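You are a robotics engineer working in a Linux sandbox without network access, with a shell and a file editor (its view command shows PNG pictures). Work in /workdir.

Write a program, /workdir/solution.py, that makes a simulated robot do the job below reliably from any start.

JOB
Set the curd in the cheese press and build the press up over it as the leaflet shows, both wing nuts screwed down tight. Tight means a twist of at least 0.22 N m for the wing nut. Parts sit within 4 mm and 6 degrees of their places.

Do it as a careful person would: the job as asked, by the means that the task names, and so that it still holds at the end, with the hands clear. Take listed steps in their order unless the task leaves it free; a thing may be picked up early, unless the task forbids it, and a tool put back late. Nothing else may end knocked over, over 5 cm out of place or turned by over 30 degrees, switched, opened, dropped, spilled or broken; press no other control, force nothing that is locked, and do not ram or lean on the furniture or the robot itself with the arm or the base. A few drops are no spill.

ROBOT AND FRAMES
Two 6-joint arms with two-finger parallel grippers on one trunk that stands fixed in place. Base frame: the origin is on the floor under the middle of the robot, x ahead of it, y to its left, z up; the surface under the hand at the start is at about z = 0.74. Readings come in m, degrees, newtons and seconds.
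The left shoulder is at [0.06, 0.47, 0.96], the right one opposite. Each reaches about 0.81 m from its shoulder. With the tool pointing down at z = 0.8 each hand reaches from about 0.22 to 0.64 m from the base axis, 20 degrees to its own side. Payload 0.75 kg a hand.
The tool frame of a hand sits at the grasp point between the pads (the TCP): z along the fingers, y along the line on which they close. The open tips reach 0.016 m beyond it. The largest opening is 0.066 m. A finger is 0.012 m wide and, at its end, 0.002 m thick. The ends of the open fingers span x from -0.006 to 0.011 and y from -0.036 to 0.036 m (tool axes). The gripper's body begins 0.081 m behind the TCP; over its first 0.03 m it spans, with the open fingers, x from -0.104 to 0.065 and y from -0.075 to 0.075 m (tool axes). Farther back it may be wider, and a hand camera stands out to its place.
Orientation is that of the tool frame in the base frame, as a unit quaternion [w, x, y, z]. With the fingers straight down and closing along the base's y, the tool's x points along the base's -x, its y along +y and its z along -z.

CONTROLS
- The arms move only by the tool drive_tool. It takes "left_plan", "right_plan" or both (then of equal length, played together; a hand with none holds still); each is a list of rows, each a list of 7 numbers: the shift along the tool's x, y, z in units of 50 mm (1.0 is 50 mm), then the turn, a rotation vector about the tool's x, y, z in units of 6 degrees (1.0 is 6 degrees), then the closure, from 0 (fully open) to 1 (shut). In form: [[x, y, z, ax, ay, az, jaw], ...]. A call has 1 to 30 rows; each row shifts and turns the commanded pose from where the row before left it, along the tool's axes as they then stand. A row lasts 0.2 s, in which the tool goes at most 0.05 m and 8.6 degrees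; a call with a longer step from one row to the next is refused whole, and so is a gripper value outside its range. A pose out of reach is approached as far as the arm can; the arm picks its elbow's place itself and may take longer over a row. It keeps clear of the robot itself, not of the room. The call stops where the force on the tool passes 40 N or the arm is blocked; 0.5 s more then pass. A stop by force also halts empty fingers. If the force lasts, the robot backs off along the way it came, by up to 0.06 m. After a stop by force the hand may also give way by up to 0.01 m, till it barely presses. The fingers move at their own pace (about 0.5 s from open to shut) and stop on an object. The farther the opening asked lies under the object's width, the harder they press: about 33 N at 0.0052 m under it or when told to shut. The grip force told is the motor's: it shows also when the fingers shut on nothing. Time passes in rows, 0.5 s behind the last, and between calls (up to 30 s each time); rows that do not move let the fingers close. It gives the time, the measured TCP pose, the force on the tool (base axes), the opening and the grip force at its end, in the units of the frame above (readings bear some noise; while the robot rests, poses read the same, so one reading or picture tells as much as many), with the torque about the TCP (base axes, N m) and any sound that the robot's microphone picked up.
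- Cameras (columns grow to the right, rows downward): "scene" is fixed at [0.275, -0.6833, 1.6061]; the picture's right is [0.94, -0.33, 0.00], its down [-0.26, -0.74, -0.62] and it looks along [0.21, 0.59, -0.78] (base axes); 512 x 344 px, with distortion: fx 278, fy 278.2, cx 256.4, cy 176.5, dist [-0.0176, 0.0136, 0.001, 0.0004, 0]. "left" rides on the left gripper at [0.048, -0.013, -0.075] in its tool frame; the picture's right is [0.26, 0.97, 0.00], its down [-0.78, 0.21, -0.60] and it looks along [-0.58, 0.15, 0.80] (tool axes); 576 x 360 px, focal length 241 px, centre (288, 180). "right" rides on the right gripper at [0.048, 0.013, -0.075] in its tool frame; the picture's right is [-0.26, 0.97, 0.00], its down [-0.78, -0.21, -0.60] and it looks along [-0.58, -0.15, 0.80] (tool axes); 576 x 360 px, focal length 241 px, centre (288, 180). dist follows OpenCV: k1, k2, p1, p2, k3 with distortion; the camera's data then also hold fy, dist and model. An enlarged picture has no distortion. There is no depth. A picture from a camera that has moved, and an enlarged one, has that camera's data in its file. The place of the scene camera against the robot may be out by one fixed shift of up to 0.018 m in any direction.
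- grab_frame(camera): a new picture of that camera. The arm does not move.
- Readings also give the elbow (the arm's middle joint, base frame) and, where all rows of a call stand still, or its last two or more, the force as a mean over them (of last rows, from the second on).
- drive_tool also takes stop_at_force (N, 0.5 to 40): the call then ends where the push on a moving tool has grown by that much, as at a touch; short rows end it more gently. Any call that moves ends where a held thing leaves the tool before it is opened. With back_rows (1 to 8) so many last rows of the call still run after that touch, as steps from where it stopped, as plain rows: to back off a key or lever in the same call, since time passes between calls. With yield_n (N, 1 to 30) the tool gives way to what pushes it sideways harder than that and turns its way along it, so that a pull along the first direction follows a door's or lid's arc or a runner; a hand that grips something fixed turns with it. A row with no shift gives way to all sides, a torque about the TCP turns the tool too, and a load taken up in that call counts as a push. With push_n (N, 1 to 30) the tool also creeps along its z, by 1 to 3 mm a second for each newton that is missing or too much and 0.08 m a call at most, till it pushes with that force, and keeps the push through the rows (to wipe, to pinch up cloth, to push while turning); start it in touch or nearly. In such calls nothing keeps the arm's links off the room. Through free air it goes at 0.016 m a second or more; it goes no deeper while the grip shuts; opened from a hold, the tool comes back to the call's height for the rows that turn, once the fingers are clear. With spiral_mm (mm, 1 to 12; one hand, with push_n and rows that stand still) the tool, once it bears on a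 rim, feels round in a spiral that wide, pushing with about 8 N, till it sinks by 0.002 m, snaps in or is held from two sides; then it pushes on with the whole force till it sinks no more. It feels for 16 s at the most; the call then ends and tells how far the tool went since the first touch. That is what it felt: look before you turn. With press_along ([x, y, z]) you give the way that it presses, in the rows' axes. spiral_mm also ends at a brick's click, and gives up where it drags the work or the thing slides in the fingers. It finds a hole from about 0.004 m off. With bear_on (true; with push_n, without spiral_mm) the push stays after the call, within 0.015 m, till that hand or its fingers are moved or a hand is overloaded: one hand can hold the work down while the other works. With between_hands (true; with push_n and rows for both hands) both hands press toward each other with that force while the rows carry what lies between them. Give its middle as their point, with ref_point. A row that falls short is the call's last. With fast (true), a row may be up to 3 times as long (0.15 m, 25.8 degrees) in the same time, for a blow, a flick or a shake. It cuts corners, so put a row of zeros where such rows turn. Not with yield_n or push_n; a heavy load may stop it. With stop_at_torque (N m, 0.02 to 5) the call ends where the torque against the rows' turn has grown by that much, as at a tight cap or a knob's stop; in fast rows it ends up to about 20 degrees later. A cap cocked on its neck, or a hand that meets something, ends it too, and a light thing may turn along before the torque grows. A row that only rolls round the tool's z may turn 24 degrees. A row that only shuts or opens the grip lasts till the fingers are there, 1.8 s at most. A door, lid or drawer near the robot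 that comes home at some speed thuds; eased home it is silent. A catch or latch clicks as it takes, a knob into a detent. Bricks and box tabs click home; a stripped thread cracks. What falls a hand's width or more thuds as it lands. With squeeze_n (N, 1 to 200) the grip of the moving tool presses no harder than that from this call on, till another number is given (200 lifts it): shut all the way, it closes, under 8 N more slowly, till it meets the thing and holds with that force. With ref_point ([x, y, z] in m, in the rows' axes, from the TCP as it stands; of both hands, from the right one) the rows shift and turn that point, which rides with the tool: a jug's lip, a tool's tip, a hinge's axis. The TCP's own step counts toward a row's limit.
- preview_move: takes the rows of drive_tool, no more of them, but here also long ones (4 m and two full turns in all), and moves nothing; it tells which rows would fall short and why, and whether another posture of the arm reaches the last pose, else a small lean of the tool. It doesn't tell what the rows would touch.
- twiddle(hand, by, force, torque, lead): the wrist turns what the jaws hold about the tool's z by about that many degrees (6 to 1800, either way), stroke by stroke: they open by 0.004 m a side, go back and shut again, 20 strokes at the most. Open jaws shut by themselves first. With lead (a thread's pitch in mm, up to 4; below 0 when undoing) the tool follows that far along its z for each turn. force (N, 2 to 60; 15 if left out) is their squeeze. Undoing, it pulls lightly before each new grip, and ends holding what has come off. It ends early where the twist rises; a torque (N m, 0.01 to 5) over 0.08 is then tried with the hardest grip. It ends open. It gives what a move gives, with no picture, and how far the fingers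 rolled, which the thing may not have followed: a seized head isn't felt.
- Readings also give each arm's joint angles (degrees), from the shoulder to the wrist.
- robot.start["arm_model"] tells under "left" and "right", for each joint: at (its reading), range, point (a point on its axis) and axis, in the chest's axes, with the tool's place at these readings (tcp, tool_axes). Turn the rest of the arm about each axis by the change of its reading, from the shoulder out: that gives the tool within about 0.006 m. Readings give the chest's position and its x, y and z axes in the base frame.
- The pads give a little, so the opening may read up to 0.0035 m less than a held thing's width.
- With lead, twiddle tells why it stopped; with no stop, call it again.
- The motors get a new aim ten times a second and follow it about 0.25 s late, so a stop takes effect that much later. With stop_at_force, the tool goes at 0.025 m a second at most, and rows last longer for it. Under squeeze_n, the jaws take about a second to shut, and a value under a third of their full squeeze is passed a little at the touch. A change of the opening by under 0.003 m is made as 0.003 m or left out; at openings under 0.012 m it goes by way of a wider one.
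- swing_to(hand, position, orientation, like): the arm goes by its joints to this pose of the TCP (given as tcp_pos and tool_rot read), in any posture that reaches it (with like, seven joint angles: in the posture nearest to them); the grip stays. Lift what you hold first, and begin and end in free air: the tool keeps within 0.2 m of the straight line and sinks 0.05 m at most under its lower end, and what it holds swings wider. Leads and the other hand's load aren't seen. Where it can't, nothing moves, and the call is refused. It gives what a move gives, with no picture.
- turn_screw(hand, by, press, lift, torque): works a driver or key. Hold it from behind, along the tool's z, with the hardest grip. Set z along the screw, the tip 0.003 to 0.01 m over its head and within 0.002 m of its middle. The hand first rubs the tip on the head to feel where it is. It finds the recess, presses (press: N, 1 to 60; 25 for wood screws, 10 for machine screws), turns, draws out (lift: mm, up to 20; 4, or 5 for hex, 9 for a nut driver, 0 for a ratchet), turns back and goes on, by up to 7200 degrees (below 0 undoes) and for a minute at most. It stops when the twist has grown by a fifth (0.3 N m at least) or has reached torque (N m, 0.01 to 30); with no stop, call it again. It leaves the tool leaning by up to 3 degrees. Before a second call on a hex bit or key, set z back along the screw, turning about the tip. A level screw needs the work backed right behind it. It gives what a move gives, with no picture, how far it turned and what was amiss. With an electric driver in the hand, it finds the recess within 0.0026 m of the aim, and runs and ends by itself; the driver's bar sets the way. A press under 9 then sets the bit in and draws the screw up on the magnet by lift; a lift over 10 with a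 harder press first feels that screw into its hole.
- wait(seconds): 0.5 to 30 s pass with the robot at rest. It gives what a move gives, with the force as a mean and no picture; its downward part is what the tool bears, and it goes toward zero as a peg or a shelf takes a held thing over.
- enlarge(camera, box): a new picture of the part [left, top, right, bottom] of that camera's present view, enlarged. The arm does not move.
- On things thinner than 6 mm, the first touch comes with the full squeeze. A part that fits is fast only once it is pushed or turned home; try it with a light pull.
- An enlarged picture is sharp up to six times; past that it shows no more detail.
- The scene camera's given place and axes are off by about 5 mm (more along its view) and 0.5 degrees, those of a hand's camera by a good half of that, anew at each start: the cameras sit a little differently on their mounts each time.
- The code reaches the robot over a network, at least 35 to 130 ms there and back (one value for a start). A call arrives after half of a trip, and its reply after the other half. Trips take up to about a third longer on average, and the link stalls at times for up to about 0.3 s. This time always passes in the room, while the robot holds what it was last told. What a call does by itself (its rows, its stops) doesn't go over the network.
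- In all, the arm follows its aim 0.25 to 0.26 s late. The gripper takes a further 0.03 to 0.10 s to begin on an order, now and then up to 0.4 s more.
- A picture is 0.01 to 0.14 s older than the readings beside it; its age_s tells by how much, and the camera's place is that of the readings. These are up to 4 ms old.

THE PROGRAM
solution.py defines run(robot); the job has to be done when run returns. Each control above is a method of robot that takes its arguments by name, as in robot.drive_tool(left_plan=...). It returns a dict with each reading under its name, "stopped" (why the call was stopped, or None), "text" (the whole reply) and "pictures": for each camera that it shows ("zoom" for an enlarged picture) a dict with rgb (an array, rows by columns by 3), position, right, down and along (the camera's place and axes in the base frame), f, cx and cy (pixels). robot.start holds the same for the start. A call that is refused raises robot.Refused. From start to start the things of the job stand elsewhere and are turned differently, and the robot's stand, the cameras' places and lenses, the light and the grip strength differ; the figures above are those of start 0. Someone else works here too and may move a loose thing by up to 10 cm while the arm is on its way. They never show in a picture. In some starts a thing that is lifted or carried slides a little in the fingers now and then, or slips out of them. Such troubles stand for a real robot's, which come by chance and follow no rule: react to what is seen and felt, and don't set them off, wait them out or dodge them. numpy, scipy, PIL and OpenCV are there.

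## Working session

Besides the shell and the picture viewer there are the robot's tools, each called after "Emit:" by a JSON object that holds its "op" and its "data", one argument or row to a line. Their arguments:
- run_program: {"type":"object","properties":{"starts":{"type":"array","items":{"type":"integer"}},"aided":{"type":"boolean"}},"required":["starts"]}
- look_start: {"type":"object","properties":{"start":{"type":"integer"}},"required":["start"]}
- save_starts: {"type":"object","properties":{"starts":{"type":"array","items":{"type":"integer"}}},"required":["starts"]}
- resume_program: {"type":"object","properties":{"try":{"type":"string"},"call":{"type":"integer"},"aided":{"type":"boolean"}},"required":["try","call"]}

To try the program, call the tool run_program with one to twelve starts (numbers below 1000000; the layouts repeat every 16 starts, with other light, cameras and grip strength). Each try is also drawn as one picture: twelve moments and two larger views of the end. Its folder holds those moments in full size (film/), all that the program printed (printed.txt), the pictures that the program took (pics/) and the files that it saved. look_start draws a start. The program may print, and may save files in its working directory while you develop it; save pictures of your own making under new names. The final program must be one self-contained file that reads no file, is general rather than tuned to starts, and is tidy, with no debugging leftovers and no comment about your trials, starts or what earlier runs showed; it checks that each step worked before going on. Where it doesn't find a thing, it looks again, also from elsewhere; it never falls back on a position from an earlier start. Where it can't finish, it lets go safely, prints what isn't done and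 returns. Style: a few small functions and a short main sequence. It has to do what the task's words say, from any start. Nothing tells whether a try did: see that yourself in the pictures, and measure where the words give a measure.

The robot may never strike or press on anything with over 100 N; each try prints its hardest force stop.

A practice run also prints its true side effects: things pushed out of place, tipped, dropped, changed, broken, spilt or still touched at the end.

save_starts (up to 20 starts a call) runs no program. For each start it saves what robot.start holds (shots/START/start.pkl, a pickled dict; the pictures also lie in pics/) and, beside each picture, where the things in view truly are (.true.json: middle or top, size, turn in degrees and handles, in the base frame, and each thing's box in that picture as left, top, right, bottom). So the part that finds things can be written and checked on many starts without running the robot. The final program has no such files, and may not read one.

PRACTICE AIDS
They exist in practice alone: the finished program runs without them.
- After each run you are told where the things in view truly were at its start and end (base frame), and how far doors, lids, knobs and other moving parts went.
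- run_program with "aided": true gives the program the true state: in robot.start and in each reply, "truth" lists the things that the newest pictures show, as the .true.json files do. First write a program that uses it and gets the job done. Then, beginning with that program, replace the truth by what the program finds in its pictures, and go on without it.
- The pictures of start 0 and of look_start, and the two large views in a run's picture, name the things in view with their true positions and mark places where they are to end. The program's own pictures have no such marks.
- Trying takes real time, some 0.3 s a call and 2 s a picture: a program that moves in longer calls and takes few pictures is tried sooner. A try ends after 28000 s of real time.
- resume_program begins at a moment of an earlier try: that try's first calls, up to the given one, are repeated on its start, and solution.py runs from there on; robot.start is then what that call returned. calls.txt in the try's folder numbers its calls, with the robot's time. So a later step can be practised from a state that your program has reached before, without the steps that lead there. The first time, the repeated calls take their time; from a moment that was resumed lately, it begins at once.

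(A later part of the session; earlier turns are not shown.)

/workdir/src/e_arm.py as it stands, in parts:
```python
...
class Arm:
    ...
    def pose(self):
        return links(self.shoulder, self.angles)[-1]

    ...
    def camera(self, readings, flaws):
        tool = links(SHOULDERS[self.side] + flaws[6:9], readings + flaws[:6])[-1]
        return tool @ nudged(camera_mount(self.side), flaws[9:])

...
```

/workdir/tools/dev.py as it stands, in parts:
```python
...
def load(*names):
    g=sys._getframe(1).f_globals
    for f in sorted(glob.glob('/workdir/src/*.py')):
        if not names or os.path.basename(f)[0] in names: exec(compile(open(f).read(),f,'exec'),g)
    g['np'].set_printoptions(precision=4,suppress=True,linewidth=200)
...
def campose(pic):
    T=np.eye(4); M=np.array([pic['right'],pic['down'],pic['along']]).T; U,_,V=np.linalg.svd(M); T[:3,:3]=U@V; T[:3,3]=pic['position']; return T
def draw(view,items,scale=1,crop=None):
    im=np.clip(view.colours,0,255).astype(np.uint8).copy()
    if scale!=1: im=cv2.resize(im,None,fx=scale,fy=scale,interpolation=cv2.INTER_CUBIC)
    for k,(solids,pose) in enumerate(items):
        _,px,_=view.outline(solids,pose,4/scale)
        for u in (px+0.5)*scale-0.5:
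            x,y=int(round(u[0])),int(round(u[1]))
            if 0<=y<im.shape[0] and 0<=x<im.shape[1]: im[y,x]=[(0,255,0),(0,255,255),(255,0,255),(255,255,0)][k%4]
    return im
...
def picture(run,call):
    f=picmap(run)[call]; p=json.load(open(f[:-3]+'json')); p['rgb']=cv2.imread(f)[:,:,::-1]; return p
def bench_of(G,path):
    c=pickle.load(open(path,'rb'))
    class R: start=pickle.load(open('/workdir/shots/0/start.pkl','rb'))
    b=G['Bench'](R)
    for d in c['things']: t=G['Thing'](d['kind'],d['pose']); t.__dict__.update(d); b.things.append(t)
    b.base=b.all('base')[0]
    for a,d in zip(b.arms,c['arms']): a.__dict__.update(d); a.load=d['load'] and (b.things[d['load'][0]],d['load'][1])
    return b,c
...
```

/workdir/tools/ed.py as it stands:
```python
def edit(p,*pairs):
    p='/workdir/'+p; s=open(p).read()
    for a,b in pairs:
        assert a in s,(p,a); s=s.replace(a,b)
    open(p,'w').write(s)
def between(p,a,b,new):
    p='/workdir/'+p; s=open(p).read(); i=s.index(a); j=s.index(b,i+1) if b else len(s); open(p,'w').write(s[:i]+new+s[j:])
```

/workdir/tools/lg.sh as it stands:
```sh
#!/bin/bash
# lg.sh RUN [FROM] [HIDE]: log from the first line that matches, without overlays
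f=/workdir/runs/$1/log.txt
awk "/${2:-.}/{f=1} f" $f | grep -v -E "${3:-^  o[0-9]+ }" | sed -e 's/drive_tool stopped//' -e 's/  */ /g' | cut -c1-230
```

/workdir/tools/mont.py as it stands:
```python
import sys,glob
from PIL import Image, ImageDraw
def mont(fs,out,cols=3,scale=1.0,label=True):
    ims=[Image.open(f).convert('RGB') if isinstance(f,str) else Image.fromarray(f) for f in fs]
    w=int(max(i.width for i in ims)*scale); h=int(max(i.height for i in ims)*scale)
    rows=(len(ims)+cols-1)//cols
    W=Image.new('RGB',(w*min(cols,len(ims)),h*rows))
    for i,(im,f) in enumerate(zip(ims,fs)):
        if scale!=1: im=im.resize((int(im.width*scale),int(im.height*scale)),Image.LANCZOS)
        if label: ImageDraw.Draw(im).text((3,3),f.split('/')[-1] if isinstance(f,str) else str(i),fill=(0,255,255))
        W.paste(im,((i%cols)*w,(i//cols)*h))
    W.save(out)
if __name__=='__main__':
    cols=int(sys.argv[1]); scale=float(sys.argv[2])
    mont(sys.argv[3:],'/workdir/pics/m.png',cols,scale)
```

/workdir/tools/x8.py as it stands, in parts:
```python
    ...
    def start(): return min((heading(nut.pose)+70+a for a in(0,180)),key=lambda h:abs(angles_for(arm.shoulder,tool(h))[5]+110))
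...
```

```bash
cd /workdir && ls runs/028_start1 | grep -v '^o' | head -60; tools/lg.sh 028_start1 | cut -c1-170 | head -150
```

```text
calls.txt
ck0223_step0.pkl
ck0241_mouth0.pkl
ck0263_step1.pkl
ck0281_mouth1.pkl
ck0300_step2.pkl
ck0335_mouth2.pkl
ck0357_step3.pkl
ck0378_mouth3.pkl
ck0397_step4.pkl
ck0436_mouth4.pkl
ck0495_step5.pkl
ck0511_mouth5.pkl
ck0558_mouth5.pkl
ck0593_step6.pkl
ck0713_mouth6.pkl
ck0754_step7.pkl
ck0771_mouth7.pkl
ck0822_step8.pkl
ck0838_mouth8.pkl
ck0857_step9.pkl
ck0877_mouth9.pkl
ck0902_step10.pkl
ck0953_mouth10.pkl
ck0968_step11.pkl
film
film.png
log.txt
pics
printed.txt
solution.py
tall [('base', '[387. -60. 0.] tilt 0 yaw 94'), ('leaflet', '[ 729. -264. 0.] tilt 0 yaw -84')] call 6
calibrated left 13 [383. -73. 0.] tilt 0 yaw 94 [-0. -0.02 -0.31 -1.69 1.6 4.3 ] call 38
calibrated right 13 [389. -68. 0.] tilt 0 yaw 94 [-0.78 -0.23 0.3 2.81 0.14 0.91] call 70
 examined board True [ 419. -343. 0.] tilt 0 yaw -84 moved [ 0. -0. -0.] call 116
 examined dish True [268. 182. 1.] tilt 0 yaw 0 moved [ 1. -0. -1.] call 121
 examined hoop True [584. 69. 2.] tilt 0 yaw 0 moved [ 1. -0. 0.] call 126
 examined follower True [370. 335. 2.] tilt 1 yaw -0 moved [ 1. -0. 0.] call 131
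 examined bar True [ 282. -360. 0.] tilt 0 yaw 91 moved [-0. 0. -0.] call 136
 examined bar True [ 222. -276. 1.] tilt 0 yaw 87 moved [1. 0. 0.] call 140
 examined block True [228. 357. -1.] tilt 1 yaw -0 moved [-1. 0. -0.] call 145
 examined washer True [ 446. -360. 16.] tilt 1 yaw -0 moved [-6. 55. -1.] call 150
 examined washer True [ 453. -415. 16.] tilt 1 yaw 0 moved [ 6. -55. -0.] call 154
 examined spring False [ 197. -387. 17.] tilt 90 yaw -3 moved [0. 0. 0.] call 158
 examined spring True [539. -59. -0.] tilt 0 yaw 0 moved [ 16. -36. -1.] call 162
 examined spring False [ 350. -194. 34.] tilt 91 yaw -0 moved [0. 0. 0.] call 167
 examined spring False [218. 126. 32.] tilt 66 yaw -23 moved [0. 0. 0.] call 172
 examined nut True [ 428. -499. 9.] tilt 90 yaw 106 moved [-0. -1. -1.] call 177
 examined nut True [ 377. -288. 17.] tilt 90 yaw -0 moved [ 0. 1. -0.] call 181
 examined spring True [ 259. -255. 15.] tilt 89 yaw -1 moved [-1. -5. -1.] call 223
SURVEY errors leaflet ?, board ?, dish 1, hoop 0, follower 1, bar 2, bar 2, block 1, washer 1, washer 2, spring 1, nut 2, nut 1, spring 324 call 223 t 562
PLAN dish [268. 182. 1.] tilt 0 yaw 0 left lean 10 [ 5. 68. 23.] final call 223
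 mouth [ 0.46 0.04 -0.01] q [ -63. 68. 33. -2. 77. -142.]
 sink 32.7 [ 1.25 -1.15 0.34 -0.4 0.13] F [-0.4 0.3 4. ] m 0.52 o38 call 249
 sink 29.5 [ 0.65 -1.38 -1.07 -0.18 0.44] F [ 8.4 -16.7 -4.2] m 0.50 o39 call 251
 sink 28.7 [ 0.65 -1.22 -0.32 -0.08 0.15] F [-8.2 15.7 2. ] m 0.51 o40 call 253
 sighted dish foot 26.2 [-0.7 -1.5 25.7] tilt 0.4 o44
 TRUTH [0.392, -0.069] -86.0 dish[0, 1, 26]/0 t 619
PLAN hoop [584. 69. 2.] tilt 0 yaw 0 left lean 20 [ 1. 47. 73.] final call 263
 mouth [-0.05 0.03 0.05] q [-64. 65. 30. 20. 82. -86.]
 sink 32.8 [-0.5 -2.31 -0.65 -0.26 -0.34] F [-4.7 7.5 0.7] m 0.59 o50 call 284
 sink 32.8 [-0.15 -2.27 -0.57 -0.38 -0.21] F [-2.4 0.9 1.9] m 0.59 o51 call 286
 sink 31.9 [ 0.53 -0.23 0.03 -0.98 -0.15] F [ 4.5 -10.5 3.2] m 0.57 o52 call 290
 sighted hoop foot 30.5 [-0.3 -2.5 30.1] tilt 0.4 o56
 TRUTH [0.392, -0.069] -86.0 dish[0, 1, 26]/0 hoop[0, 2, 30]/0 t 691
PLAN follower [370. 335. 2.] tilt 1 yaw -0 left lean 20 [ 0. 0. 33.] final call 300
TROUBLE the follower is not where it was call 304 in ['persist', 'fit_part', 'take', 'lost']
 examined base True [389. -68. 0.] tilt 0 yaw 94 moved [ 1. -0. 0.] call 310
 examined follower True [309. 260. 2.] tilt 0 yaw -0 moved [-0. 1. 2.] call 319
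SURVEY errors leaflet 44, board 1, bar 2, bar 1, block 1, washer 1, washer 2, spring 1, nut 2, nut 1, spring 324, follower 97 call 319 t 728
PLAN follower [309. 260. 2.] tilt 0 yaw -0 left lean 20 [ 0. 0. 33.] final call 319
 mouth [-2.1 1.37 -0.03] q [-59. 59. 37. 2. 64. -4.]
 sink 98.7 [ 1.3 -1.2 -0.54 -0.43 0.07] F [-0.3 0.7 2.4] m 0.57 o67 call 342
 sink 89.3 [ 0.39 0.83 0.1 -0.13 0.04] F [-7.9 14.4 -1. ] m 0.46 o68 call 344
 sink 81.2 [ 0.97 -0.6 0.1 -0.09 0.07] F [-0.7 2. 1.9] m 0.38 o69 call 346
 sighted follower foot 79.8 [-0.9 -3. 79. ] tilt 1.0 o73
 TRUTH [0.392, -0.069] -86.0 dish[0, 1, 26]/0 hoop[-1, 2, 30]/0 follower[0, 3, 78]/0 t 786
PLAN block [228. 357. -1.] tilt 1 yaw -0 left lean 20 [ 1. 0. 43.] final call 357
 mouth [-0.89 -0.51 0.14] q [-59. 62. 28. 1. 71. -4.]
 sink 102.8 [-1.03 2.55 4.77 3.36 -0.15] F [-4.2 8.8 1.3] m 0.71 o79 call 384
 sink 93.8 [ 0.42 1.33 -0.2 -0.32 -0.44] F [ 9.9 -16.1 -1.6] m 0.72 o80 call 386
 sighted block foot 92.9 [-2.6 -3.6 92.8] tilt 0.4 o84
 TRUTH [0.392, -0.069] -86.0 hoop[-1, 2, 30]/0 follower[0, 3, 78]/0 block[1, 3, 92]/0 t 845
PLAN bar [ 222. -276. 1.] tilt 0 yaw 87 right lean 10 [ 4. -2. 20.] via [ 0.54 -0.44 0.74] call 397
 examined bar True [ 541. -440. 0.] tilt 0 yaw 61 moved [ 1. -0. 0.] call 420
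PLAN bar [ 282. -360. 0.] tilt 0 yaw 91 right lean 0 [ 4. 0. 20.] final call 420
 mouth [0.01 0.34 0.13] q [ 51. 49. 31. -0. 101. -43.]
 sink 231.8 [ 0.15 -0.16 0.49 -0.21 0.12] F [ 8. 11.1 3.2] m 0.78 o95 call 439
 sink 230.8 [ 0.15 -0.61 0.35 -0.19 0.12] F [10.1 13.1 2.5] m 0.78 o96 call 442
 sink 225.7 [ 0.38 -0.15 0.09 -0.27 0. ] F [0.9 0.1 3.3] m 0.78 o97 call 444
 sink 220.2 [ 0.42 -0.26 0.11 -0.11 0.12] F [2.6 3.6 3.2] m 0.78 o98 call 446
 sink 214.7 [ 0.5 -0.61 -0.06 -0.11 0.17] F [2.5 4. 2.3] m 0.73 o99 call 448
 sink 208.9 [ 0.36 -0.44 -0.16 -0.02 0.22] F [-3. -4.6 0. ] m 0.72 o100 call 450
 sink 207.2 [ 1.01 0.1 0.46 -0.15 0.21] F [6.7 9.1 9. ] m 0.71 o101 call 452
 sink 207.5 [ 0.28 -0.23 0.58 -0.12 0.16] F [ 5.1 7.1 10.3] m 0.71 o102 call 455
 sink 207.5 [ 0.33 -0.24 0.58 -0.6 0.14] F [ 6.6 7.3 11.6] m 0.69 o103 call 457
 sink 206.4 [-0.33 -0.22 0.06 -0.21 -0.16] F [2.1 1.9 3.8] m 0.69 o104 call 460
 sink 202.2 [-0.05 -0.31 0.07 -0.21 -0.19] F [0.8 0.7 3.9] m 0.69 o105 call 462
 sink 197.6 [-0.09 -0.33 0. -0.12 -0.13] F [0.9 1. 4.2] m 0.67 o106 call 464
 sink 192.6 [-0.09 -0.31 0.1 -0.11 -0.01] F [2.1 0.3 3.9] m 0.66 o107 call 466
 sink 187.5 [-0.24 -0.33 0.13 -0.34 -0.23] F [1.3 0.4 3.2] m 0.67 o108 call 468
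 sink 180.7 [-0.89 -0.9 -0.08 0.06 -0.11] F [-4.4 -6.6 -1.1] m 0.70 o109 call 470
 sink 176.5 [ 0.01 -0.35 -0.17 -0.19 0.03] F [1.7 0.2 3.3] m 0.66 o110 call 472
 sink 171.3 [-0.53 -0.32 -0.1 -0.11 0.14] F [2.2 1.4 3.2] m 0.67 o111 call 474
 sink 167.0 [-0.14 -0.22 -0.11 -0.11 0.09] F [ 1.4 -0.9 3.7] m 0.67 o112 call 476
 sink 160.5 [-0.75 -0.53 -0.13 -0.12 0.02] F [2.6 3.1 2.9] m 0.68 o113 call 478
 sink 156.7 [-0.25 -0.63 -0.15 -0.13 -0.01] F [ 0.8 -0.5 2.7] m 0.66 o114 call 480
 sink 153.2 [-0.15 -0.24 -0.17 -0.14 -0.05] F [1.4 0.6 3. ] m 0.68 o115 call 482
 sink 148.9 [-0.14 -0.22 -0.11 -0.23 -0.1 ] F [1. 2.1 2.2] m 0.69 o116 call 484
 sink 145.0 [-0.18 -0.45 -0.22 -0.17 -0.15] F [0.5 0.8 2.6] m 0.68 o117 call 486
 sighted bar foot 138.1 [ 0.5 -0.3 137.8] tilt 0.9 o121
 TRUTH [0.392, -0.069] -86.0 follower[0, 3, 78]/0 block[1, 3, 92]/0 bar[-1, 0, 137]/0 t 984
PLAN spring [539. -59. -0.] tilt 0 yaw 0 right lean 20 [ 0. 0. 38.] final call 495
 mouth [-0.25 -1.85 -0.04] q [56. 49. 30. 3. 81. -8.]
 sink 230.1 [ 1.46 1.34 1.3 -0.36 -0.19] F [ 9.8 16.6 4.3] m 0.54 o127 call 514
 sink 227.0 [ 0.83 1.23 1.42 -0.67 0.14] F [ -6.9 -11.2 -2.9] m 0.56 o128 call 516
 sink 222.1 [ 2.12 2.58 8.15 -3.99 0.16] F [ -8.4 -14.4 -4.6] m 0.57 o129 call 518
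TROUBLE the right arm cannot go straight there call 518 in ['persist', 'fit_part', 'seat', 'glide']
 examined spring True [260. -2. -0.] tilt 3 yaw 60 moved [-0. -2. -0.] call 535
 examined base True [389. -68. 0.] tilt 0 yaw 95 moved [ 0. -1. 0.] call 540
SURVEY errors leaflet 28, board 1, bar 2, washer 1, washer 2, spring 261, nut 2, nut 1, spring 324 call 540 t 1059
PLAN spring [260. -2. -0.] tilt 3 yaw 60 left lean 10 [ 2. 0. 38.] final call 540
 mouth [0.32 0.09 0.02] q [-54. 46. 34. 0. 90. 1.]
 sink 227.9 [-0.15 -0.81 -0.2 -0.12 -0.13] F [ 8.4 -12.1 3.4] m 0.54 o140 call 564
 sink 221.6 [-0.78 -0.3 -0.06 0.11 -0.11] F [ 2.4 -2.2 1.5] m 0.56 o141 call 566
 sink 212.0 [-0.8 0.05 -0.12 -0.05 -0.04] F [ 9.8 -14.5 2.4] m 0.59 o142 call 568
 sink 205.3 [-0.35 -0.42 -0.03 -0.01 -0.01] F [ 1.8 -1.4 3. ] m 0.57 o143 call 570
 sink 198.5 [ 0.5 -1.37 -1.08 -0.8 0.02] F [ 4.8 -7.2 3.1] m 0.57 o144 call 572
 sink 192.0 [-0.8 -0.26 0.38 0.37 -0.03] F [-7.4 10.7 -2.9] m 0.58 o145 call 574
 sink 185.0 [ 0.44 -1.49 -2.31 -1.61 -0.04] F [ 9.9 -13.3 1.4] m 0.53 o146 call 576
 sink 180.0 [-1.15 -0.33 1.23 0.94 -0.08] F [-7.6 11. -1.9] m 0.54 o147 call 578
 sink 173.5 [-0.52 -1.23 -1.54 -0.99 0.04] F [ 9.6 -13.3 0.6] m 0.51 o148 call 580
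 sink 167.8 [-0.69 -0.17 0.87 0.7 -0.02] F [-8.2 9.3 -2.4] m 0.55 o149 call 582
 sink 160.6 [ 0.09 -1.13 -1.6 -1.19 -0.01] F [ 9.7 -14.3 -0.5] m 0.52 o150 call 584
 sighted spring foot 155.5 [ 96.3 -0.5 155.4] tilt 1.0 o154
 TRUTH [0.392, -0.069] -86.0 block[1, 3, 92]/0 bar[-1, 0, 135]/1 spring[-96, 0, 154]/1 t 1132
PLAN spring [ 259. -255. 15.] tilt 89 yaw -1 right lean 50 [-5. 0. 37.] final call 593
TROUBLE the spring is not where it was call 597 in ['persist', 'fit_part', 'take', 'lost']
 examined base True [389. -68. 0.] tilt 0 yaw 94 moved [1. 1. 0.] call 602
 examined spring False [ 394. -295. 25.] tilt 89 yaw -168 moved [0. 0. 0.] call 610
 examined spring False [ 377. -299. 23.] tilt 61 yaw -167 moved [0. 0. 0.] call 614
 examined spring True [ 410. -296. 17.] tilt 90 yaw -1 moved [ 51. -48. 2.] call 622
SURVEY errors leaflet ?, board ?, bar 2, washer 1, washer 2, nut 2, nut 1, spring 303 call 622 t 1212
PLAN spring [ 410. -296. 17.] tilt 90 yaw -1 right lean 80 [10. 0. 26.] final call 622
TROUBLE the spring is not where it was call 625 in ['persist', 'fit_part', 'take', 'lost']
 examined base True [389. -68. 0.] tilt 0 yaw 94 moved [-0. -0. 0.] call 630
 examined spring False [ 464. -404. 15.] tilt 65 yaw -84 moved [0. 0. 0.] call 638
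 examined spring False [ 376. -351. 9.] tilt 91 yaw -82 moved [0. 0. 0.] call 642
 examined spring False [ 371. -292. 25.] tilt 90 yaw -12 moved [0. 0. 0.] call 646
 examined spring False [ 418. -497. 23.] tilt 63 yaw 86 moved [0. 0. 0.] call 650
 examined spring True [521. -22. -1.] tilt 0 yaw 0 moved [-2. -0. -1.] call 697
SURVEY errors leaflet ?, board ?, bar 2, washer 1, washer 2, nut 2, nut 1, spring 0 call 697 t 1383
PLAN spring [521. -22. -1.] tilt 0 yaw 0 right lean 30 [-1. 0. 38.] final call 697
 mouth [-0.76 0.16 0.01] q [ 41. 11. 90. 6. 49. -11.]
 sink 230.9 [ 1.39 1.3 0.31 -0.36 0.13] F [-0.4 -1.4 6.6] m 0.57 o182 call 717
 sink 228.4 [ 2.88 2.16 0.64 -0.77 -0.03] F [2.9 2.8 4.1] m 0.56 o183 call 719
 sink 223.4 [ 2.68 2.08 0.64 -0.45 -0.15] F [ 0.2 -0.3 0.1] m 0.57 o184 call 721
 sink 220.3 [ 2.14 1.22 -1.77 1.27 -0.08] F [3.2 2.8 3.8] m 0.52 o185 call 723
 sink 216.3 [ 2.3 1.65 -0.68 0.74 -0.35] F [7.2 8. 0.3] m 0.49 o186 call 725
 sink 211.6 [ 2.58 2.78 0.72 -0.46 -0.34] F [7.2 7.2 1.4] m 0.45 o187 call 727
 sink 205.1 [ 3.27 3.21 1.53 -1.15 -0.32] F [1.2 2.3 3.6] m 0.49 o188 call 729
 sink 200.0 [ 2.89 2.46 -0.41 0.52 -0.23] F [-3.8 -4.1 -0.9] m 0.55 o189 call 731
 sink 195.4 [ 3.73 4.41 3.14 -2.42 -0.46] F [3.8 5.2 4.6] m 0.48 o190 call 733
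 sink 189.6 [ 2.69 2.67 -0.11 0.07 -0.49] F [-4.3 -5.3 -1.6] m 0.49 o191 call 735
 sink 182.4 [ 3.48 3.67 0.02 0.01 -0.23] F [-0.8 1.9 3.3] m 0.49 o192 call 737
 sink 177.4 [ 3.73 3.44 0.18 -0.06 -0.36] F [0. 0.4 3.8] m 0.51 o193 call 739
 sink 171.8 [ 3. 2.58 0.55 -0.42 -0.58] F [0.7 2.8 3.9] m 0.55 o194 call 741
 sink 167.5 [ 2.93 2.8 0.3 -0.14 -0.63] F [-1.6 -1.1 2.2] m 0.53 o195 call 743
 sink 162.2 [ 2.77 2.77 0.23 -0.07 -0.56] F [0.6 1.6 3.2] m 0.51 o196 call 745
 sighted spring foot 153.7 [-95.9 0.4 153.6] tilt 0.5 o200
 TRUTH [0.392, -0.069] -86.0 bar[-1, 0, 137]/0 spring[-95, 0, 155]/0 spring[94, -1, 155]/0 t 1479
PLAN bar [ 541. -440. 0.] tilt 0 yaw 61 right lean 0 [ 4. 0. 20.] final call 754
 mouth [ 0.05 -0.54 -0.13] q [ 51. 48. 32. -0. 99. -43.]
 sink 236.1 [ 0.44 1.24 1.32 -0.6 0.15] F [10.2 12.1 7.8] m 0.56 o206 call 775
 sink 234.8 [ 1.7 -0.13 1.68 -0.55 -0.27] F [ 9.9 12.6 7.2] m 0.79 o207 call 779
 sink 227.3 [-0.41 -0.21 0.24 -0.17 -0.19] F [4.3 3.9 2.2] m 0.80 o208 call 782
 sink 221.4 [ 0.2 -0.16 0.2 -0.24 -0.14] F [5.9 6.8 2.5] m 0.78 o209 call 784
 sink 217.5 [ 0.09 -0.17 0.22 -0.23 -0. ] F [5.2 6.9 0.4] m 0.73 o210 call 786
 sink 212.5 [ 0.26 -0.13 0.33 -0.22 -0.03] F [6.7 6.6 3.5] m 0.72 o211 call 788
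 sink 207.3 [ 0.27 -0.15 0.41 -0.36 -0.21] F [-0.6 -3. 3.9] m 0.70 o212 call 790
 sink 207.3 [ 0.45 -0.14 0.43 -0.92 -0.1 ] F [ 5.9 8.1 12.9] m 0.68 o213 call 792
```

```bash
cd /workdir && head -c 700 runs/028_start5/pics/$(ls runs/028_start5/pics | grep zoom.json | head -1); echo; ls runs/028_start5/pics | head; sed -n 1,12p runs/028_start5/calls.txt | cut -c1-150; tools/lg.sh 028_start5 "PLAN hoop" "XXXX" | cut -c1-150 | head -50; ls shots | tr '\n' ' '
```

```text
{"position": [0.0813, -0.6022, 1.6387], "right": [0.8654, -0.5012, 0.0], "down": [-0.3895, -0.6725, -0.6293], "along": [0.3154, 0.5445, -0.7772], "f": 432.7, "cx": 176.4, "cy": 132.1, "age_s": 0.071}
000_left.json
000_left.png
000_right.json
000_right.png
000_scene.json
000_scene.png
006_scene.json
006_scene.png
007_zoom.json
007_zoom.png
1 1.6 s drive_tool
2 3.2 s drive_tool
3 6.0 s drive_tool
4 8.8 s drive_tool
5 8.9 s grab_frame
6 9.0 s enlarge
7 15.3 s drive_tool
8 15.4 s enlarge
9 16.9 s drive_tool
10 17.0 s enlarge
11 18.4 s drive_tool
12 18.5 s enlarge
PLAN hoop [553. 233. -0.] tilt 0 yaw 0 left lean 0 [ 4. 47. 72.] final call 276
 o49 hoop match 0.83 step [-0.62 0.43 0.35 0.07 -0.04 0.01] call 279
 o50 hoop match 0.77 step [-0.01 -0.11 0.8 -0.08 -0.01 0. ] call 281
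 o51 hoop match 0.72 step [-0.65 1.22 -2.98 0.87 -0.29 -0.24] call 287
 o52 dish match 0.80 step [-0.61 0.74 0.18 0. -0. 0. ] call 289
 o53 hoop match 0.67 step [ 0.88 -0.15 -0.14 -0.08 -0.65 0.05] call 291
 mouth [-0.61 0.74 0.18] q [-46. 61. 36. -1. 82. -19.]
 o54 hoop match 0.67 step [-0.52 -0.05 0.27 -0.05 0.29 -0.04] call 294
 sink 35.4 [ 0.89 -1.08 -0.4 0.05 0.03] F [ 7. -6.8 8. ] m 0.67 o54 call 294
 o55 hoop match 0.68 step [-0.3 -0.04 0.1 -0.08 0.13 -0.04] call 297
 sink 35.2 [ 0.26 -1.02 -0.28 0.01 -0.11] F [ 4. -5. 8.6] m 0.68 o55 call 297
 o56 hoop match 0.70 step [-0.15 0.12 -0.12 0.1 0.11 -0.01] call 302
 sink 34.9 [ 0.54 -0.23 -0.27 -0.21 -0.12] F [ 1.5 -0.3 2.7] m 0.70 o56 call 302
 o57 hoop match 0.70 step [-0.17 0.07 -0.01 0.04 0.09 -0.02] call 306
 sink 35.4 [ 1.2 -0.33 -0.41 -0.31 -0.03] F [ 1.3 -0.5 3.4] m 0.70 o57 call 306
 o58 hoop match 0.69 step [-0.05 0.04 -0.05 0.03 0.02 -0.01] call 309
 sink 35.0 [-1.6 -0.43 -0.21 -0.1 0.07] F [ 1.7 -2.2 4.1] m 0.69 o58 call 309
 o59 hoop match 0.70 step [-0.14 0.06 -0.05 0.05 0.09 -0.01] call 312
 sink 35.4 [ 0.72 -0.79 -0.58 -0.25 0.43] F [-3.7 2.9 2.6] m 0.70 o59 call 312
 o60 hoop match 0.69 step [-0.06 0.15 -0.1 0.14 0.1 0.01] call 315
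 sink 34.9 [-0.08 0.43 -0.3 -0.07 -0.18] F [ 8.1 -9.2 6.4] m 0.69 o60 call 315
 o61 hoop match 0.68 step [ 0.12 -0.18 0.16 -0.13 -0.11 0.01] call 318
 sink 36.1 [-0.09 -1.25 -0.8 -0.68 -0.17] F [ 4.8 -3.7 2.8] m 0.68 o61 call 318
 o62 hoop match 0.54 step [-0.19 0. 0.22 0.14 0.34 0.05] call 323
 sink 40.1 [ 0.08 -1.55 -0.5 -0.15 -0.7 ] F [-9.7 13. 5.9] m 0.54 o62 call 323
 o63 hoop match 0.50 step [ 0. 0.17 0.16 0.1 -0.04 -0.02] call 326
 sink 40.1 [-1.43 -0.69 -0.51 -0.64 0.01] F [ 7.1 -4.7 10.4] m 0.50 o63 call 326
 o64 hoop match 0.51 step [ 0.14 0.14 -0.19 0.13 -0.11 0.01] call 330
 sink 39.7 [ 0.87 -1.33 -0.44 -0.5 -0.13] F [ 2.3 -2.4 10.8] m 0.51 o64 call 330
 o65 hoop match 0.54 step [ 0.34 0.01 -0.22 0. -0.34 0. ] call 334
 sink 39.9 [-0.57 -2.4 -0.54 -0.81 0.37] F [ 5.4 -5.2 10.2] m 0.54 o65 call 334
 o66 hoop match 0.53 step [ 0. 0.26 -0.11 0.13 -0.16 -0.05] call 337
 sink 40.3 [-0.65 -0.75 -0.6 -0.79 1.12] F [ 7.2 -6.3 9.3] m 0.53 o66 call 337
 o67 hoop match 0.51 step [ 0.23 -0.24 0.22 -0.13 -0.15 0.04] call 340
 sink 40.1 [ 1.15 -1.61 -0.56 -0.75 1.05] F [-0.5 -0.6 8.5] m 0.51 o67 call 340
 o68 hoop match 0.51 step [ 0.21 -0.02 -0.02 0.04 -0.14 0.02] call 343
 sink 40.1 [ 0.39 -1.28 -0.58 -0.64 0.59] F [ 4.5 -5.8 7.9] m 0.51 o68 call 343
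 o69 hoop match 0.52 step [ 0.19 0.14 -0.14 0.11 -0.16 0. ] call 347
 sink 40.0 [ 0.83 -1.18 -0.53 -0.55 -0.13] F [ 4.5 -4.9 11. ] m 0.52 o69 call 347
 o70 hoop match 0.51 step [ 0.39 -0.04 0.21 -0.06 -0.33 0.01] call 350
 sink 40.5 [ 1.72 0.44 -0.62 -0.99 -0.59] F [ 5.2 -5.9 11.3] m 0.51 o70 call 350
 o71 hoop match 0.52 step [ 0.21 -0.14 0.07 -0.06 -0.15 0.03] call 353
 sink 40.8 [-0.17 -0.53 -0.52 -0.58 0.16] F [-2.2 3.3 6.7] m 0.52 o71 call 353
 o72 hoop match 0.50 step [-0.27 0.34 -0.02 0.27 0.23 -0.02] call 357
 sink 40.4 [-0.35 0.64 -0.51 -0.41 -0.22] F [ 4.9 -4.8 11.2] m 0.50 o72 call 357
 o73 hoop match 0.49 step [ 1.75 -0.72 -0.03 -0.6 -1.44 0.1 ] call 360
 sink 41.6 [ 0.88 -0.37 -1.18 -1.7 0.95] F [ 5.8 -3.9 11.7] m 0.49 o73 call 360
 o74 hoop match 0.53 step [-0.75 0.24 0.18 0.17 0.56 -0.05] call 363
 sink 40.7 [ 0.37 -2.52 -0.49 0.02 -0.19] F [1.2 0. 9.2] m 0.53 o74 call 363
 o75 hoop match 0.50 step [ 0.32 -0.22 -0.38 -0.23 -0.5 -0.02] call 367
0 1 10 11 12 13 14 15 2 3 4 5 6 7 8 9 
```

```bash
cd /workdir && for s in 5 6; do echo == $s; tools/lg.sh 028_start$s | grep -E "TROUBLE|PLAN|END|STOPPED|SOUND" | cut -c1-150 | head -70; done
```

```text
== 5
PLAN dish [302. 247. 1.] tilt 2 yaw 0 left lean 0 [ 4. 68. 24.] final call 223
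 STOPPED call 234 stopped in row 1 (left hand): the held thing left the tool; the commanded pose is now the 
TROUBLE the dish slipped out of the fingers call 234 in ['travel', 'drive', 'send', 'lost']
PLAN dish [308. 252. -1.] tilt 2 yaw -0 left lean 0 [ 4. 68. 24.] final call 247
PLAN hoop [553. 233. -0.] tilt 0 yaw 0 left lean 0 [ 4. 47. 72.] final call 276
TROUBLE the hoop did not go in call 398 in ['run', 'persist', 'fit_part', 'seat']
PLAN hoop [285. 196. -0.] tilt 0 yaw -0 left lean 0 [ 4. 47. 72.] final call 416
TROUBLE the hoop did not go in call 543 in ['run', 'persist', 'fit_part', 'seat']
PLAN hoop [281. 197. -0.] tilt 0 yaw -0 left lean 0 [ 4. 47. 72.] final call 561
PLAN follower [506. 382. 0.] tilt 0 yaw -0 left lean 10 [ 2. 0. 32.] final call 589
PLAN block [300. 410. 0.] tilt 1 yaw -0 left lean 10 [ 5. 0. 41.] final call 626
PLAN bar [ 250. -255. -1.] tilt 3 yaw 111 right lean 20 [32. 0. 19.] final call 660
PLAN spring [ 197. -164. 17.] tilt 93 yaw -159 right lean 50 [ 9. 0. 31.] final call 749
TROUBLE the spring is not where it was call 753 in ['persist', 'fit_part', 'take', 'lost']
PLAN spring [239. 5. 0.] tilt 1 yaw 0 left lean 0 [ 4. 0. 37.] final call 768
TROUBLE no hand can take a spring to its place call 837 in ['run', 'persist', 'fit_part', 'plan_step']
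TROUBLE no hand can take a spring to its place call 842 in ['run', 'persist', 'fit_part', 'plan_step']
TROUBLE no hand can take a spring to its place call 847 in ['run', 'persist', 'fit_part', 'plan_step']
TROUBLE no hand can take a spring to its place call 852 in ['run', 'persist', 'fit_part', 'plan_step']
TROUBLE no hand can take a spring to its place call 857 in ['run', 'persist', 'fit_part', 'plan_step']
TROUBLE no hand can take a spring to its place call 862 in ['run', 'persist', 'fit_part', 'plan_step']
TROUBLE no hand can take a spring to its place call 867 in ['run', 'persist', 'fit_part', 'plan_step']
TROUBLE no hand can take a spring to its place call 872 in ['run', 'persist', 'fit_part', 'plan_step']
END [875] t 1782
== 6
TROUBLE a spring is not to be found call 258 in ['run', 'take_stock', 'persist', 'survey']
PLAN dish [298. 244. -1.] tilt 0 yaw 0 left lean 0 [ 4. 68. 24.] final call 305
PLAN hoop [518. 229. 1.] tilt 0 yaw 0 left lean 0 [ 4. 47. 72.] final call 336
PLAN follower [547. 376. 1.] tilt 0 yaw -0 left lean 10 [ 2. 0. 32.] final call 380
PLAN block [278. 509. -1.] tilt 1 yaw 0 left lean 10 [ 2. 0. 43.] final call 421
TROUBLE the left arm cannot go straight there call 438 in ['fit_part', 'seat', 'settle', 'glide']
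PLAN block [290. 53. -1.] tilt 0 yaw -30 right lean 10 [ 2. 0. 43.] final call 457
PLAN bar [254. -59. -1.] tilt 0 yaw 113 right lean 20 [ 0. 0. 21.] final call 490
PLAN spring [550. 90. -0.] tilt 2 yaw 0 left lean 20 [ 0. 0. 38.] final call 539
PLAN spring [231. 49. 13.] tilt 68 yaw -156 left lean 70 [10. 0. 28.] final call 597
TROUBLE the spring is not where it was call 600 in ['persist', 'fit_part', 'take', 'lost']
PLAN spring [396. 160. 7.] tilt 61 yaw -90 left lean 70 [-7. 0. 35.] final call 617
TROUBLE the spring is not where it was call 620 in ['persist', 'fit_part', 'take', 'lost']
TROUBLE no hand can take a spring to its place call 649 in ['run', 'persist', 'fit_part', 'plan_step']
TROUBLE no hand can take a spring to its place call 655 in ['run', 'persist', 'fit_part', 'plan_step']
TROUBLE no hand can take a spring to its place call 660 in ['run', 'persist', 'fit_part', 'plan_step']
TROUBLE no hand can take a spring to its place call 665 in ['run', 'persist', 'fit_part', 'plan_step']
TROUBLE no hand can take a spring to its place call 670 in ['run', 'persist', 'fit_part', 'plan_step']
TROUBLE no hand can take a spring to its place call 675 in ['run', 'persist', 'fit_part', 'plan_step']
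END [678] t 1527
```

```bash
cd /workdir && cat >> tools/dev.py <<'EOF'
def view_at(G,bench,run,call,side=None,opening=None):
    """Rebuilds the calibrated view of a call; moves the arm there."""
    st=pickle.load(open('/workdir/shots/%d/start.pkl'%(int(run.split('start')[1])%16),'rb')); p=picture(run,call); opts=[]
    for arm in bench.arms:
        if side and arm.side!=side: continue
        T=np.eye(4); T[:3,3]=st[arm.side+'_tcp_pos']; T[:3,:3]=G['Rotation'].from_quat(np.roll(st[arm.side+'_tool_rot'],-1)).as_matrix()
        tool=campose(p)@np.linalg.inv(np.linalg.inv(T)@campose(st['pictures'][arm.side])); q=G['angles_for'](G['SHOULDERS'][arm.side],tool)
        opts.append((min(G['strain'](q),50)+abs(q[0])/100,arm,q))
    _,arm,q=min(opts,key=lambda o:o[0]); arm.readings=q
    if opening is not None: arm.opening=opening
    if arm.load: arm.load[0].pose=arm.pose@arm.load[1]
    v=G['View'](p,arm.camera(q,arm.flaws)); v.screens=[G['Thing']('hand',arm.pose,G['fingers'](arm.opening)+G['knuckles'](arm.opening)),G['STAND'],*bench.things]
    return v,arm
def save(ims,cols=2,name='m'):
    ims=list(ims); ims+=[0*ims[0]]*(-len(ims)%cols); cv2.imwrite('/workdir/pics/%s.png'%name,np.vstack([np.hstack(ims[i:i+cols]) for i in range(0,len(ims),cols)])[:,:,::-1])
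EOF
ls runs/028_start5/ck*; cat > tools/h1.py <<'EOF'
from dev import *
load()
run='028_start5'
b,c=bench_of(globals(),glob.glob(f'runs/{run}/ck0291*')[0])
ims=[]
for call in (287,291,302,326):
    v,arm=view_at(globals(),b,run,call,'left',0.003)
    t=arm.load[0]
    ims.append(draw(v.of(t),[(t.solids,t.pose)],1.5))
save(ims)
EOF
OMP_NUM_THREADS=1 python3 tools/h1.py
```

```text
runs/028_start5/ck0223_step0.pkl
runs/028_start5/ck0263_mouth0.pkl
runs/028_start5/ck0276_step1.pkl
runs/028_start5/ck0291_mouth1.pkl
runs/028_start5/ck0432_mouth1.pkl
runs/028_start5/ck0576_mouth1.pkl
runs/028_start5/ck0589_step2.pkl
runs/028_start5/ck0606_mouth2.pkl
runs/028_start5/ck0626_step3.pkl
runs/028_start5/ck0642_mouth3.pkl
runs/028_start5/ck0660_step4.pkl
runs/028_start5/ck0676_mouth4.pkl
runs/028_start5/ck0749_step5.pkl
runs/028_start5/ck0787_mouth5.pkl
runs/028_start5/ck0837_step6.pkl
```

View /workdir/pics/m.png

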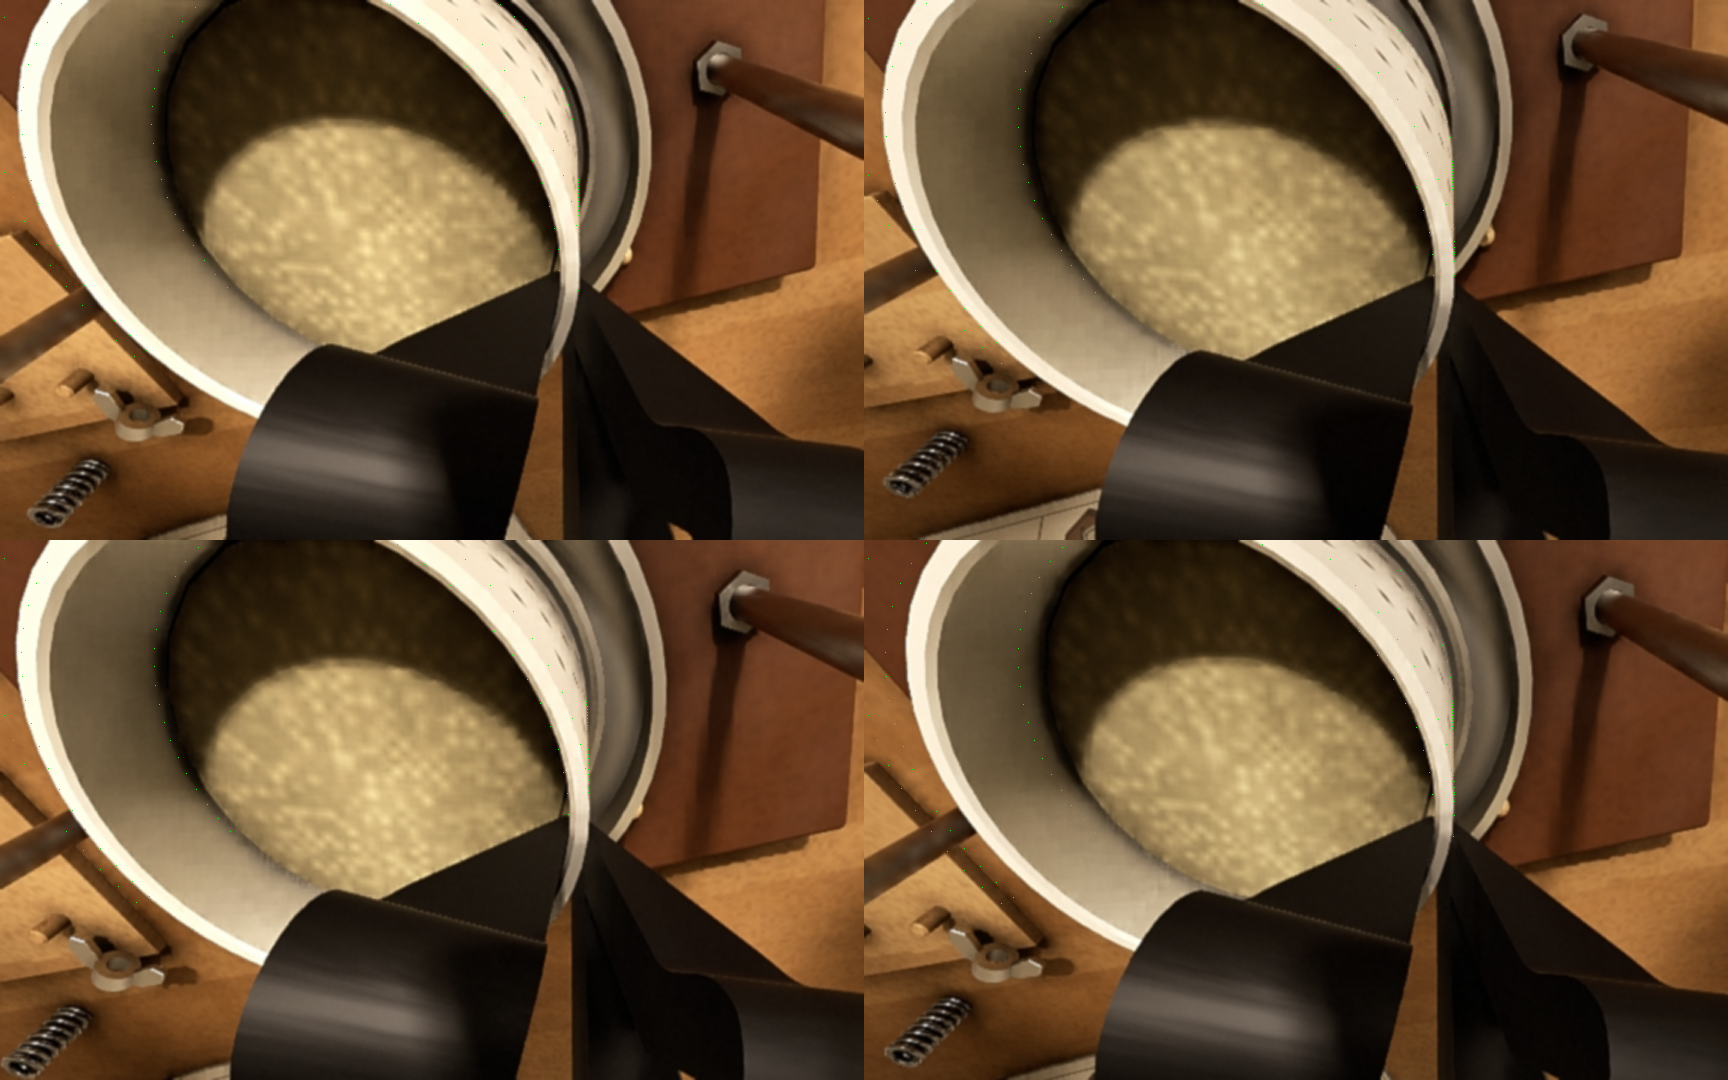

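```bash
cd /workdir && cat tools/gfit.py && python3 - <<'EOF'
import sys; sys.path.insert(0,'tools')
from ed import *
edit('tools/dev.py',("if 0<=y<im.shape[0] and 0<=x<im.shape[1]: im[y,x]=","if 0<=y<im.shape[0] and 0<=x<im.shape[1]: im[y:y+2,x:x+2]="))
edit('tools/dbg.py',("if 0<=y<im.shape[0] and 0<=x<im.shape[1]: im[y,x]=","if 0<=y<im.shape[0] and 0<=x<im.shape[1]: im[y:y+2,x:x+2]="))
EOF
grep -n "hoop" runs/028_start{1,6}/log.txt | grep -E " o[0-9]+ hoop" | cut -c1-130 | head -40
```

```text
from dev import *
load('a','b')
def joint_fit(make,par,free,obs,spread,reaches=(4,3,2,2,1.5,1.5),psd=2.0,verbose=True):
    """obs: list of [view,pose,prior]. Fits shape params (mm) and poses."""
    par=dict(par); par0=dict(par); nf=len(free)
    for reach in reaches:
        S=make(**par); H=np.eye(nf)/psd**2; g=np.array([(par0[k]-par[k])/psd**2 for k in free]); keep=[]
        for o in obs:
            v,T,T0=o; eye=apply(inverse(T),v.eye); sp=3*length(eye)/v.focal
            pts,px,n=v.outline(S,T,3)
            if len(pts)<5: keep.append(None); continue
            gaps,clear=v.find_edges(px,n,reach)
            J=v.slopes(pts,n,place_of(T)); G=np.zeros((len(pts),nf))
            allp=lambda S_:[np.concatenate([e[0] for e in s.edges(eye,sp)]) for s in S_]
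            a0=allp(S); P0=np.concatenate(a0); idx=spatial.cKDTree(apply(T,P0)).query(pts)[1]
            for j,k in enumerate(free):
                for h in (1e-4,-1e-4):
                    a1=allp(make(**{**par,k:par[k]+h}))
                    if all(len(x)==len(y) for x,y in zip(a0,a1)): break
                G[:,j]=((v.project(apply(T,np.concatenate(a1)[idx]))-px)*n).sum(1)/h
            w=clear**2/(1+(gaps/(0.4*reach))**2)**2/1.5**2
            St=np.diag(1/np.square(spread)); A=J.T*w@J+St; b=J.T*w@gaps+St@step_between(T,T0); Cc=J.T*w@G
            Ai=np.linalg.inv(A); H+=G.T*w@G-Cc.T@Ai@Cc; g+=G.T*w@gaps-Cc.T@Ai@b; keep.append((Ai,b,Cc))
        d=np.linalg.solve(H,g)
        for k,x in zip(free,d): par[k]+=x
        for o,kk in zip(obs,keep):
            if kk: o[1]=nudged(o[1],kk[0]@(kk[1]-kk[2]@d))
    sd=np.sqrt(np.diag(np.linalg.inv(H)))
    if verbose: print({k:'%.2f+-%.2f'%(par[k],s) for k,s in zip(free,sd)})
    return par
runs/028_start1/log.txt:15:  o6 hoop match 0.80 step [ 0.61  0.09  0.25 -0.    0.16 -0.  ] call 126
runs/028_start1/log.txt:82:  o45 hoop match 0.65 step [-1.    0.26 -0.28  0.2  -0.25  0.12] call 267
runs/028_start1/log.txt:83:  o46 hoop match 0.67 step [-0.09 -0.16  0.08  0.01 -0.1   0.02] call 270
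runs/028_start1/log.txt:84:  o47 hoop match 0.60 step [ 1.18  0.26  0.63  0.13 -0.6   0.14] call 277
runs/028_start1/log.txt:86:  o49 hoop match 0.61 step [ 0.1   0.16  0.06  0.25 -0.28 -0.05] call 281
runs/028_start1/log.txt:88:  o50 hoop match 0.59 step [ 0.36 -0.09  0.32 -0.05 -0.32  0.01] call 284
runs/028_start1/log.txt:90:  o51 hoop match 0.59 step [ 0.12  0.12 -0.01  0.09 -0.09  0.01] call 286
runs/028_start1/log.txt:92:  o52 hoop match 0.57 step [ 0.6   0.26 -0.09  0.25 -0.56  0.  ] call 290
runs/028_start1/log.txt:95:  o56 hoop match 0.77 step [0.92 0.47 0.12 0.26 0.33 0.  ] call 299
runs/028_start1/log.txt:113:  o65 hoop match 0.54 step [-2.1   1.37 -0.03 -0.   -0.    0.  ] call 333
runs/028_start6/log.txt:18:  o6 hoop match 0.82 step [-0.51 -0.86  0.16 -0.43  0.45  0.  ] call 136
runs/028_start6/log.txt:108:  o58 hoop match 0.77 step [-0.4   0.32  0.5   0.17 -0.09 -0.02] call 340
runs/028_start6/log.txt:109:  o59 hoop match 0.74 step [ 0.05  0.05 -0.16  0.16 -0.14 -0.01] call 343
runs/028_start6/log.txt:110:  o60 hoop match 0.63 step [-0.65  8.95  1.41  7.71  0.5   0.25] call 350
runs/028_start6/log.txt:112:  o62 hoop match 0.56 step [ 0.21 -1.26  0.25 -1.07 -0.18 -0.04] call 354
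runs/028_start6/log.txt:114:  o63 hoop match 0.55 step [-0.07 -6.54 -0.19 -5.38 -0.09 -0.19] call 360
runs/028_start6/log.txt:116:  o64 hoop match 0.67 step [-0.16  0.22 -0.07  0.83  0.11 -0.15] call 368
runs/028_start6/log.txt:118:  o65 hoop match 0.68 step [-0.04 -0.19 -0.11  0.02  0.06 -0.05] call 370
runs/028_start6/log.txt:121:  o69 hoop match 0.80 step [ 0.8   0.56  0.42  0.58 -0.04  0.  ] call 379
runs/028_start6/log.txt:128:  o73 hoop match 0.62 step [-0.09  1.64  0.14 -0.   -0.    0.  ] call 397
```

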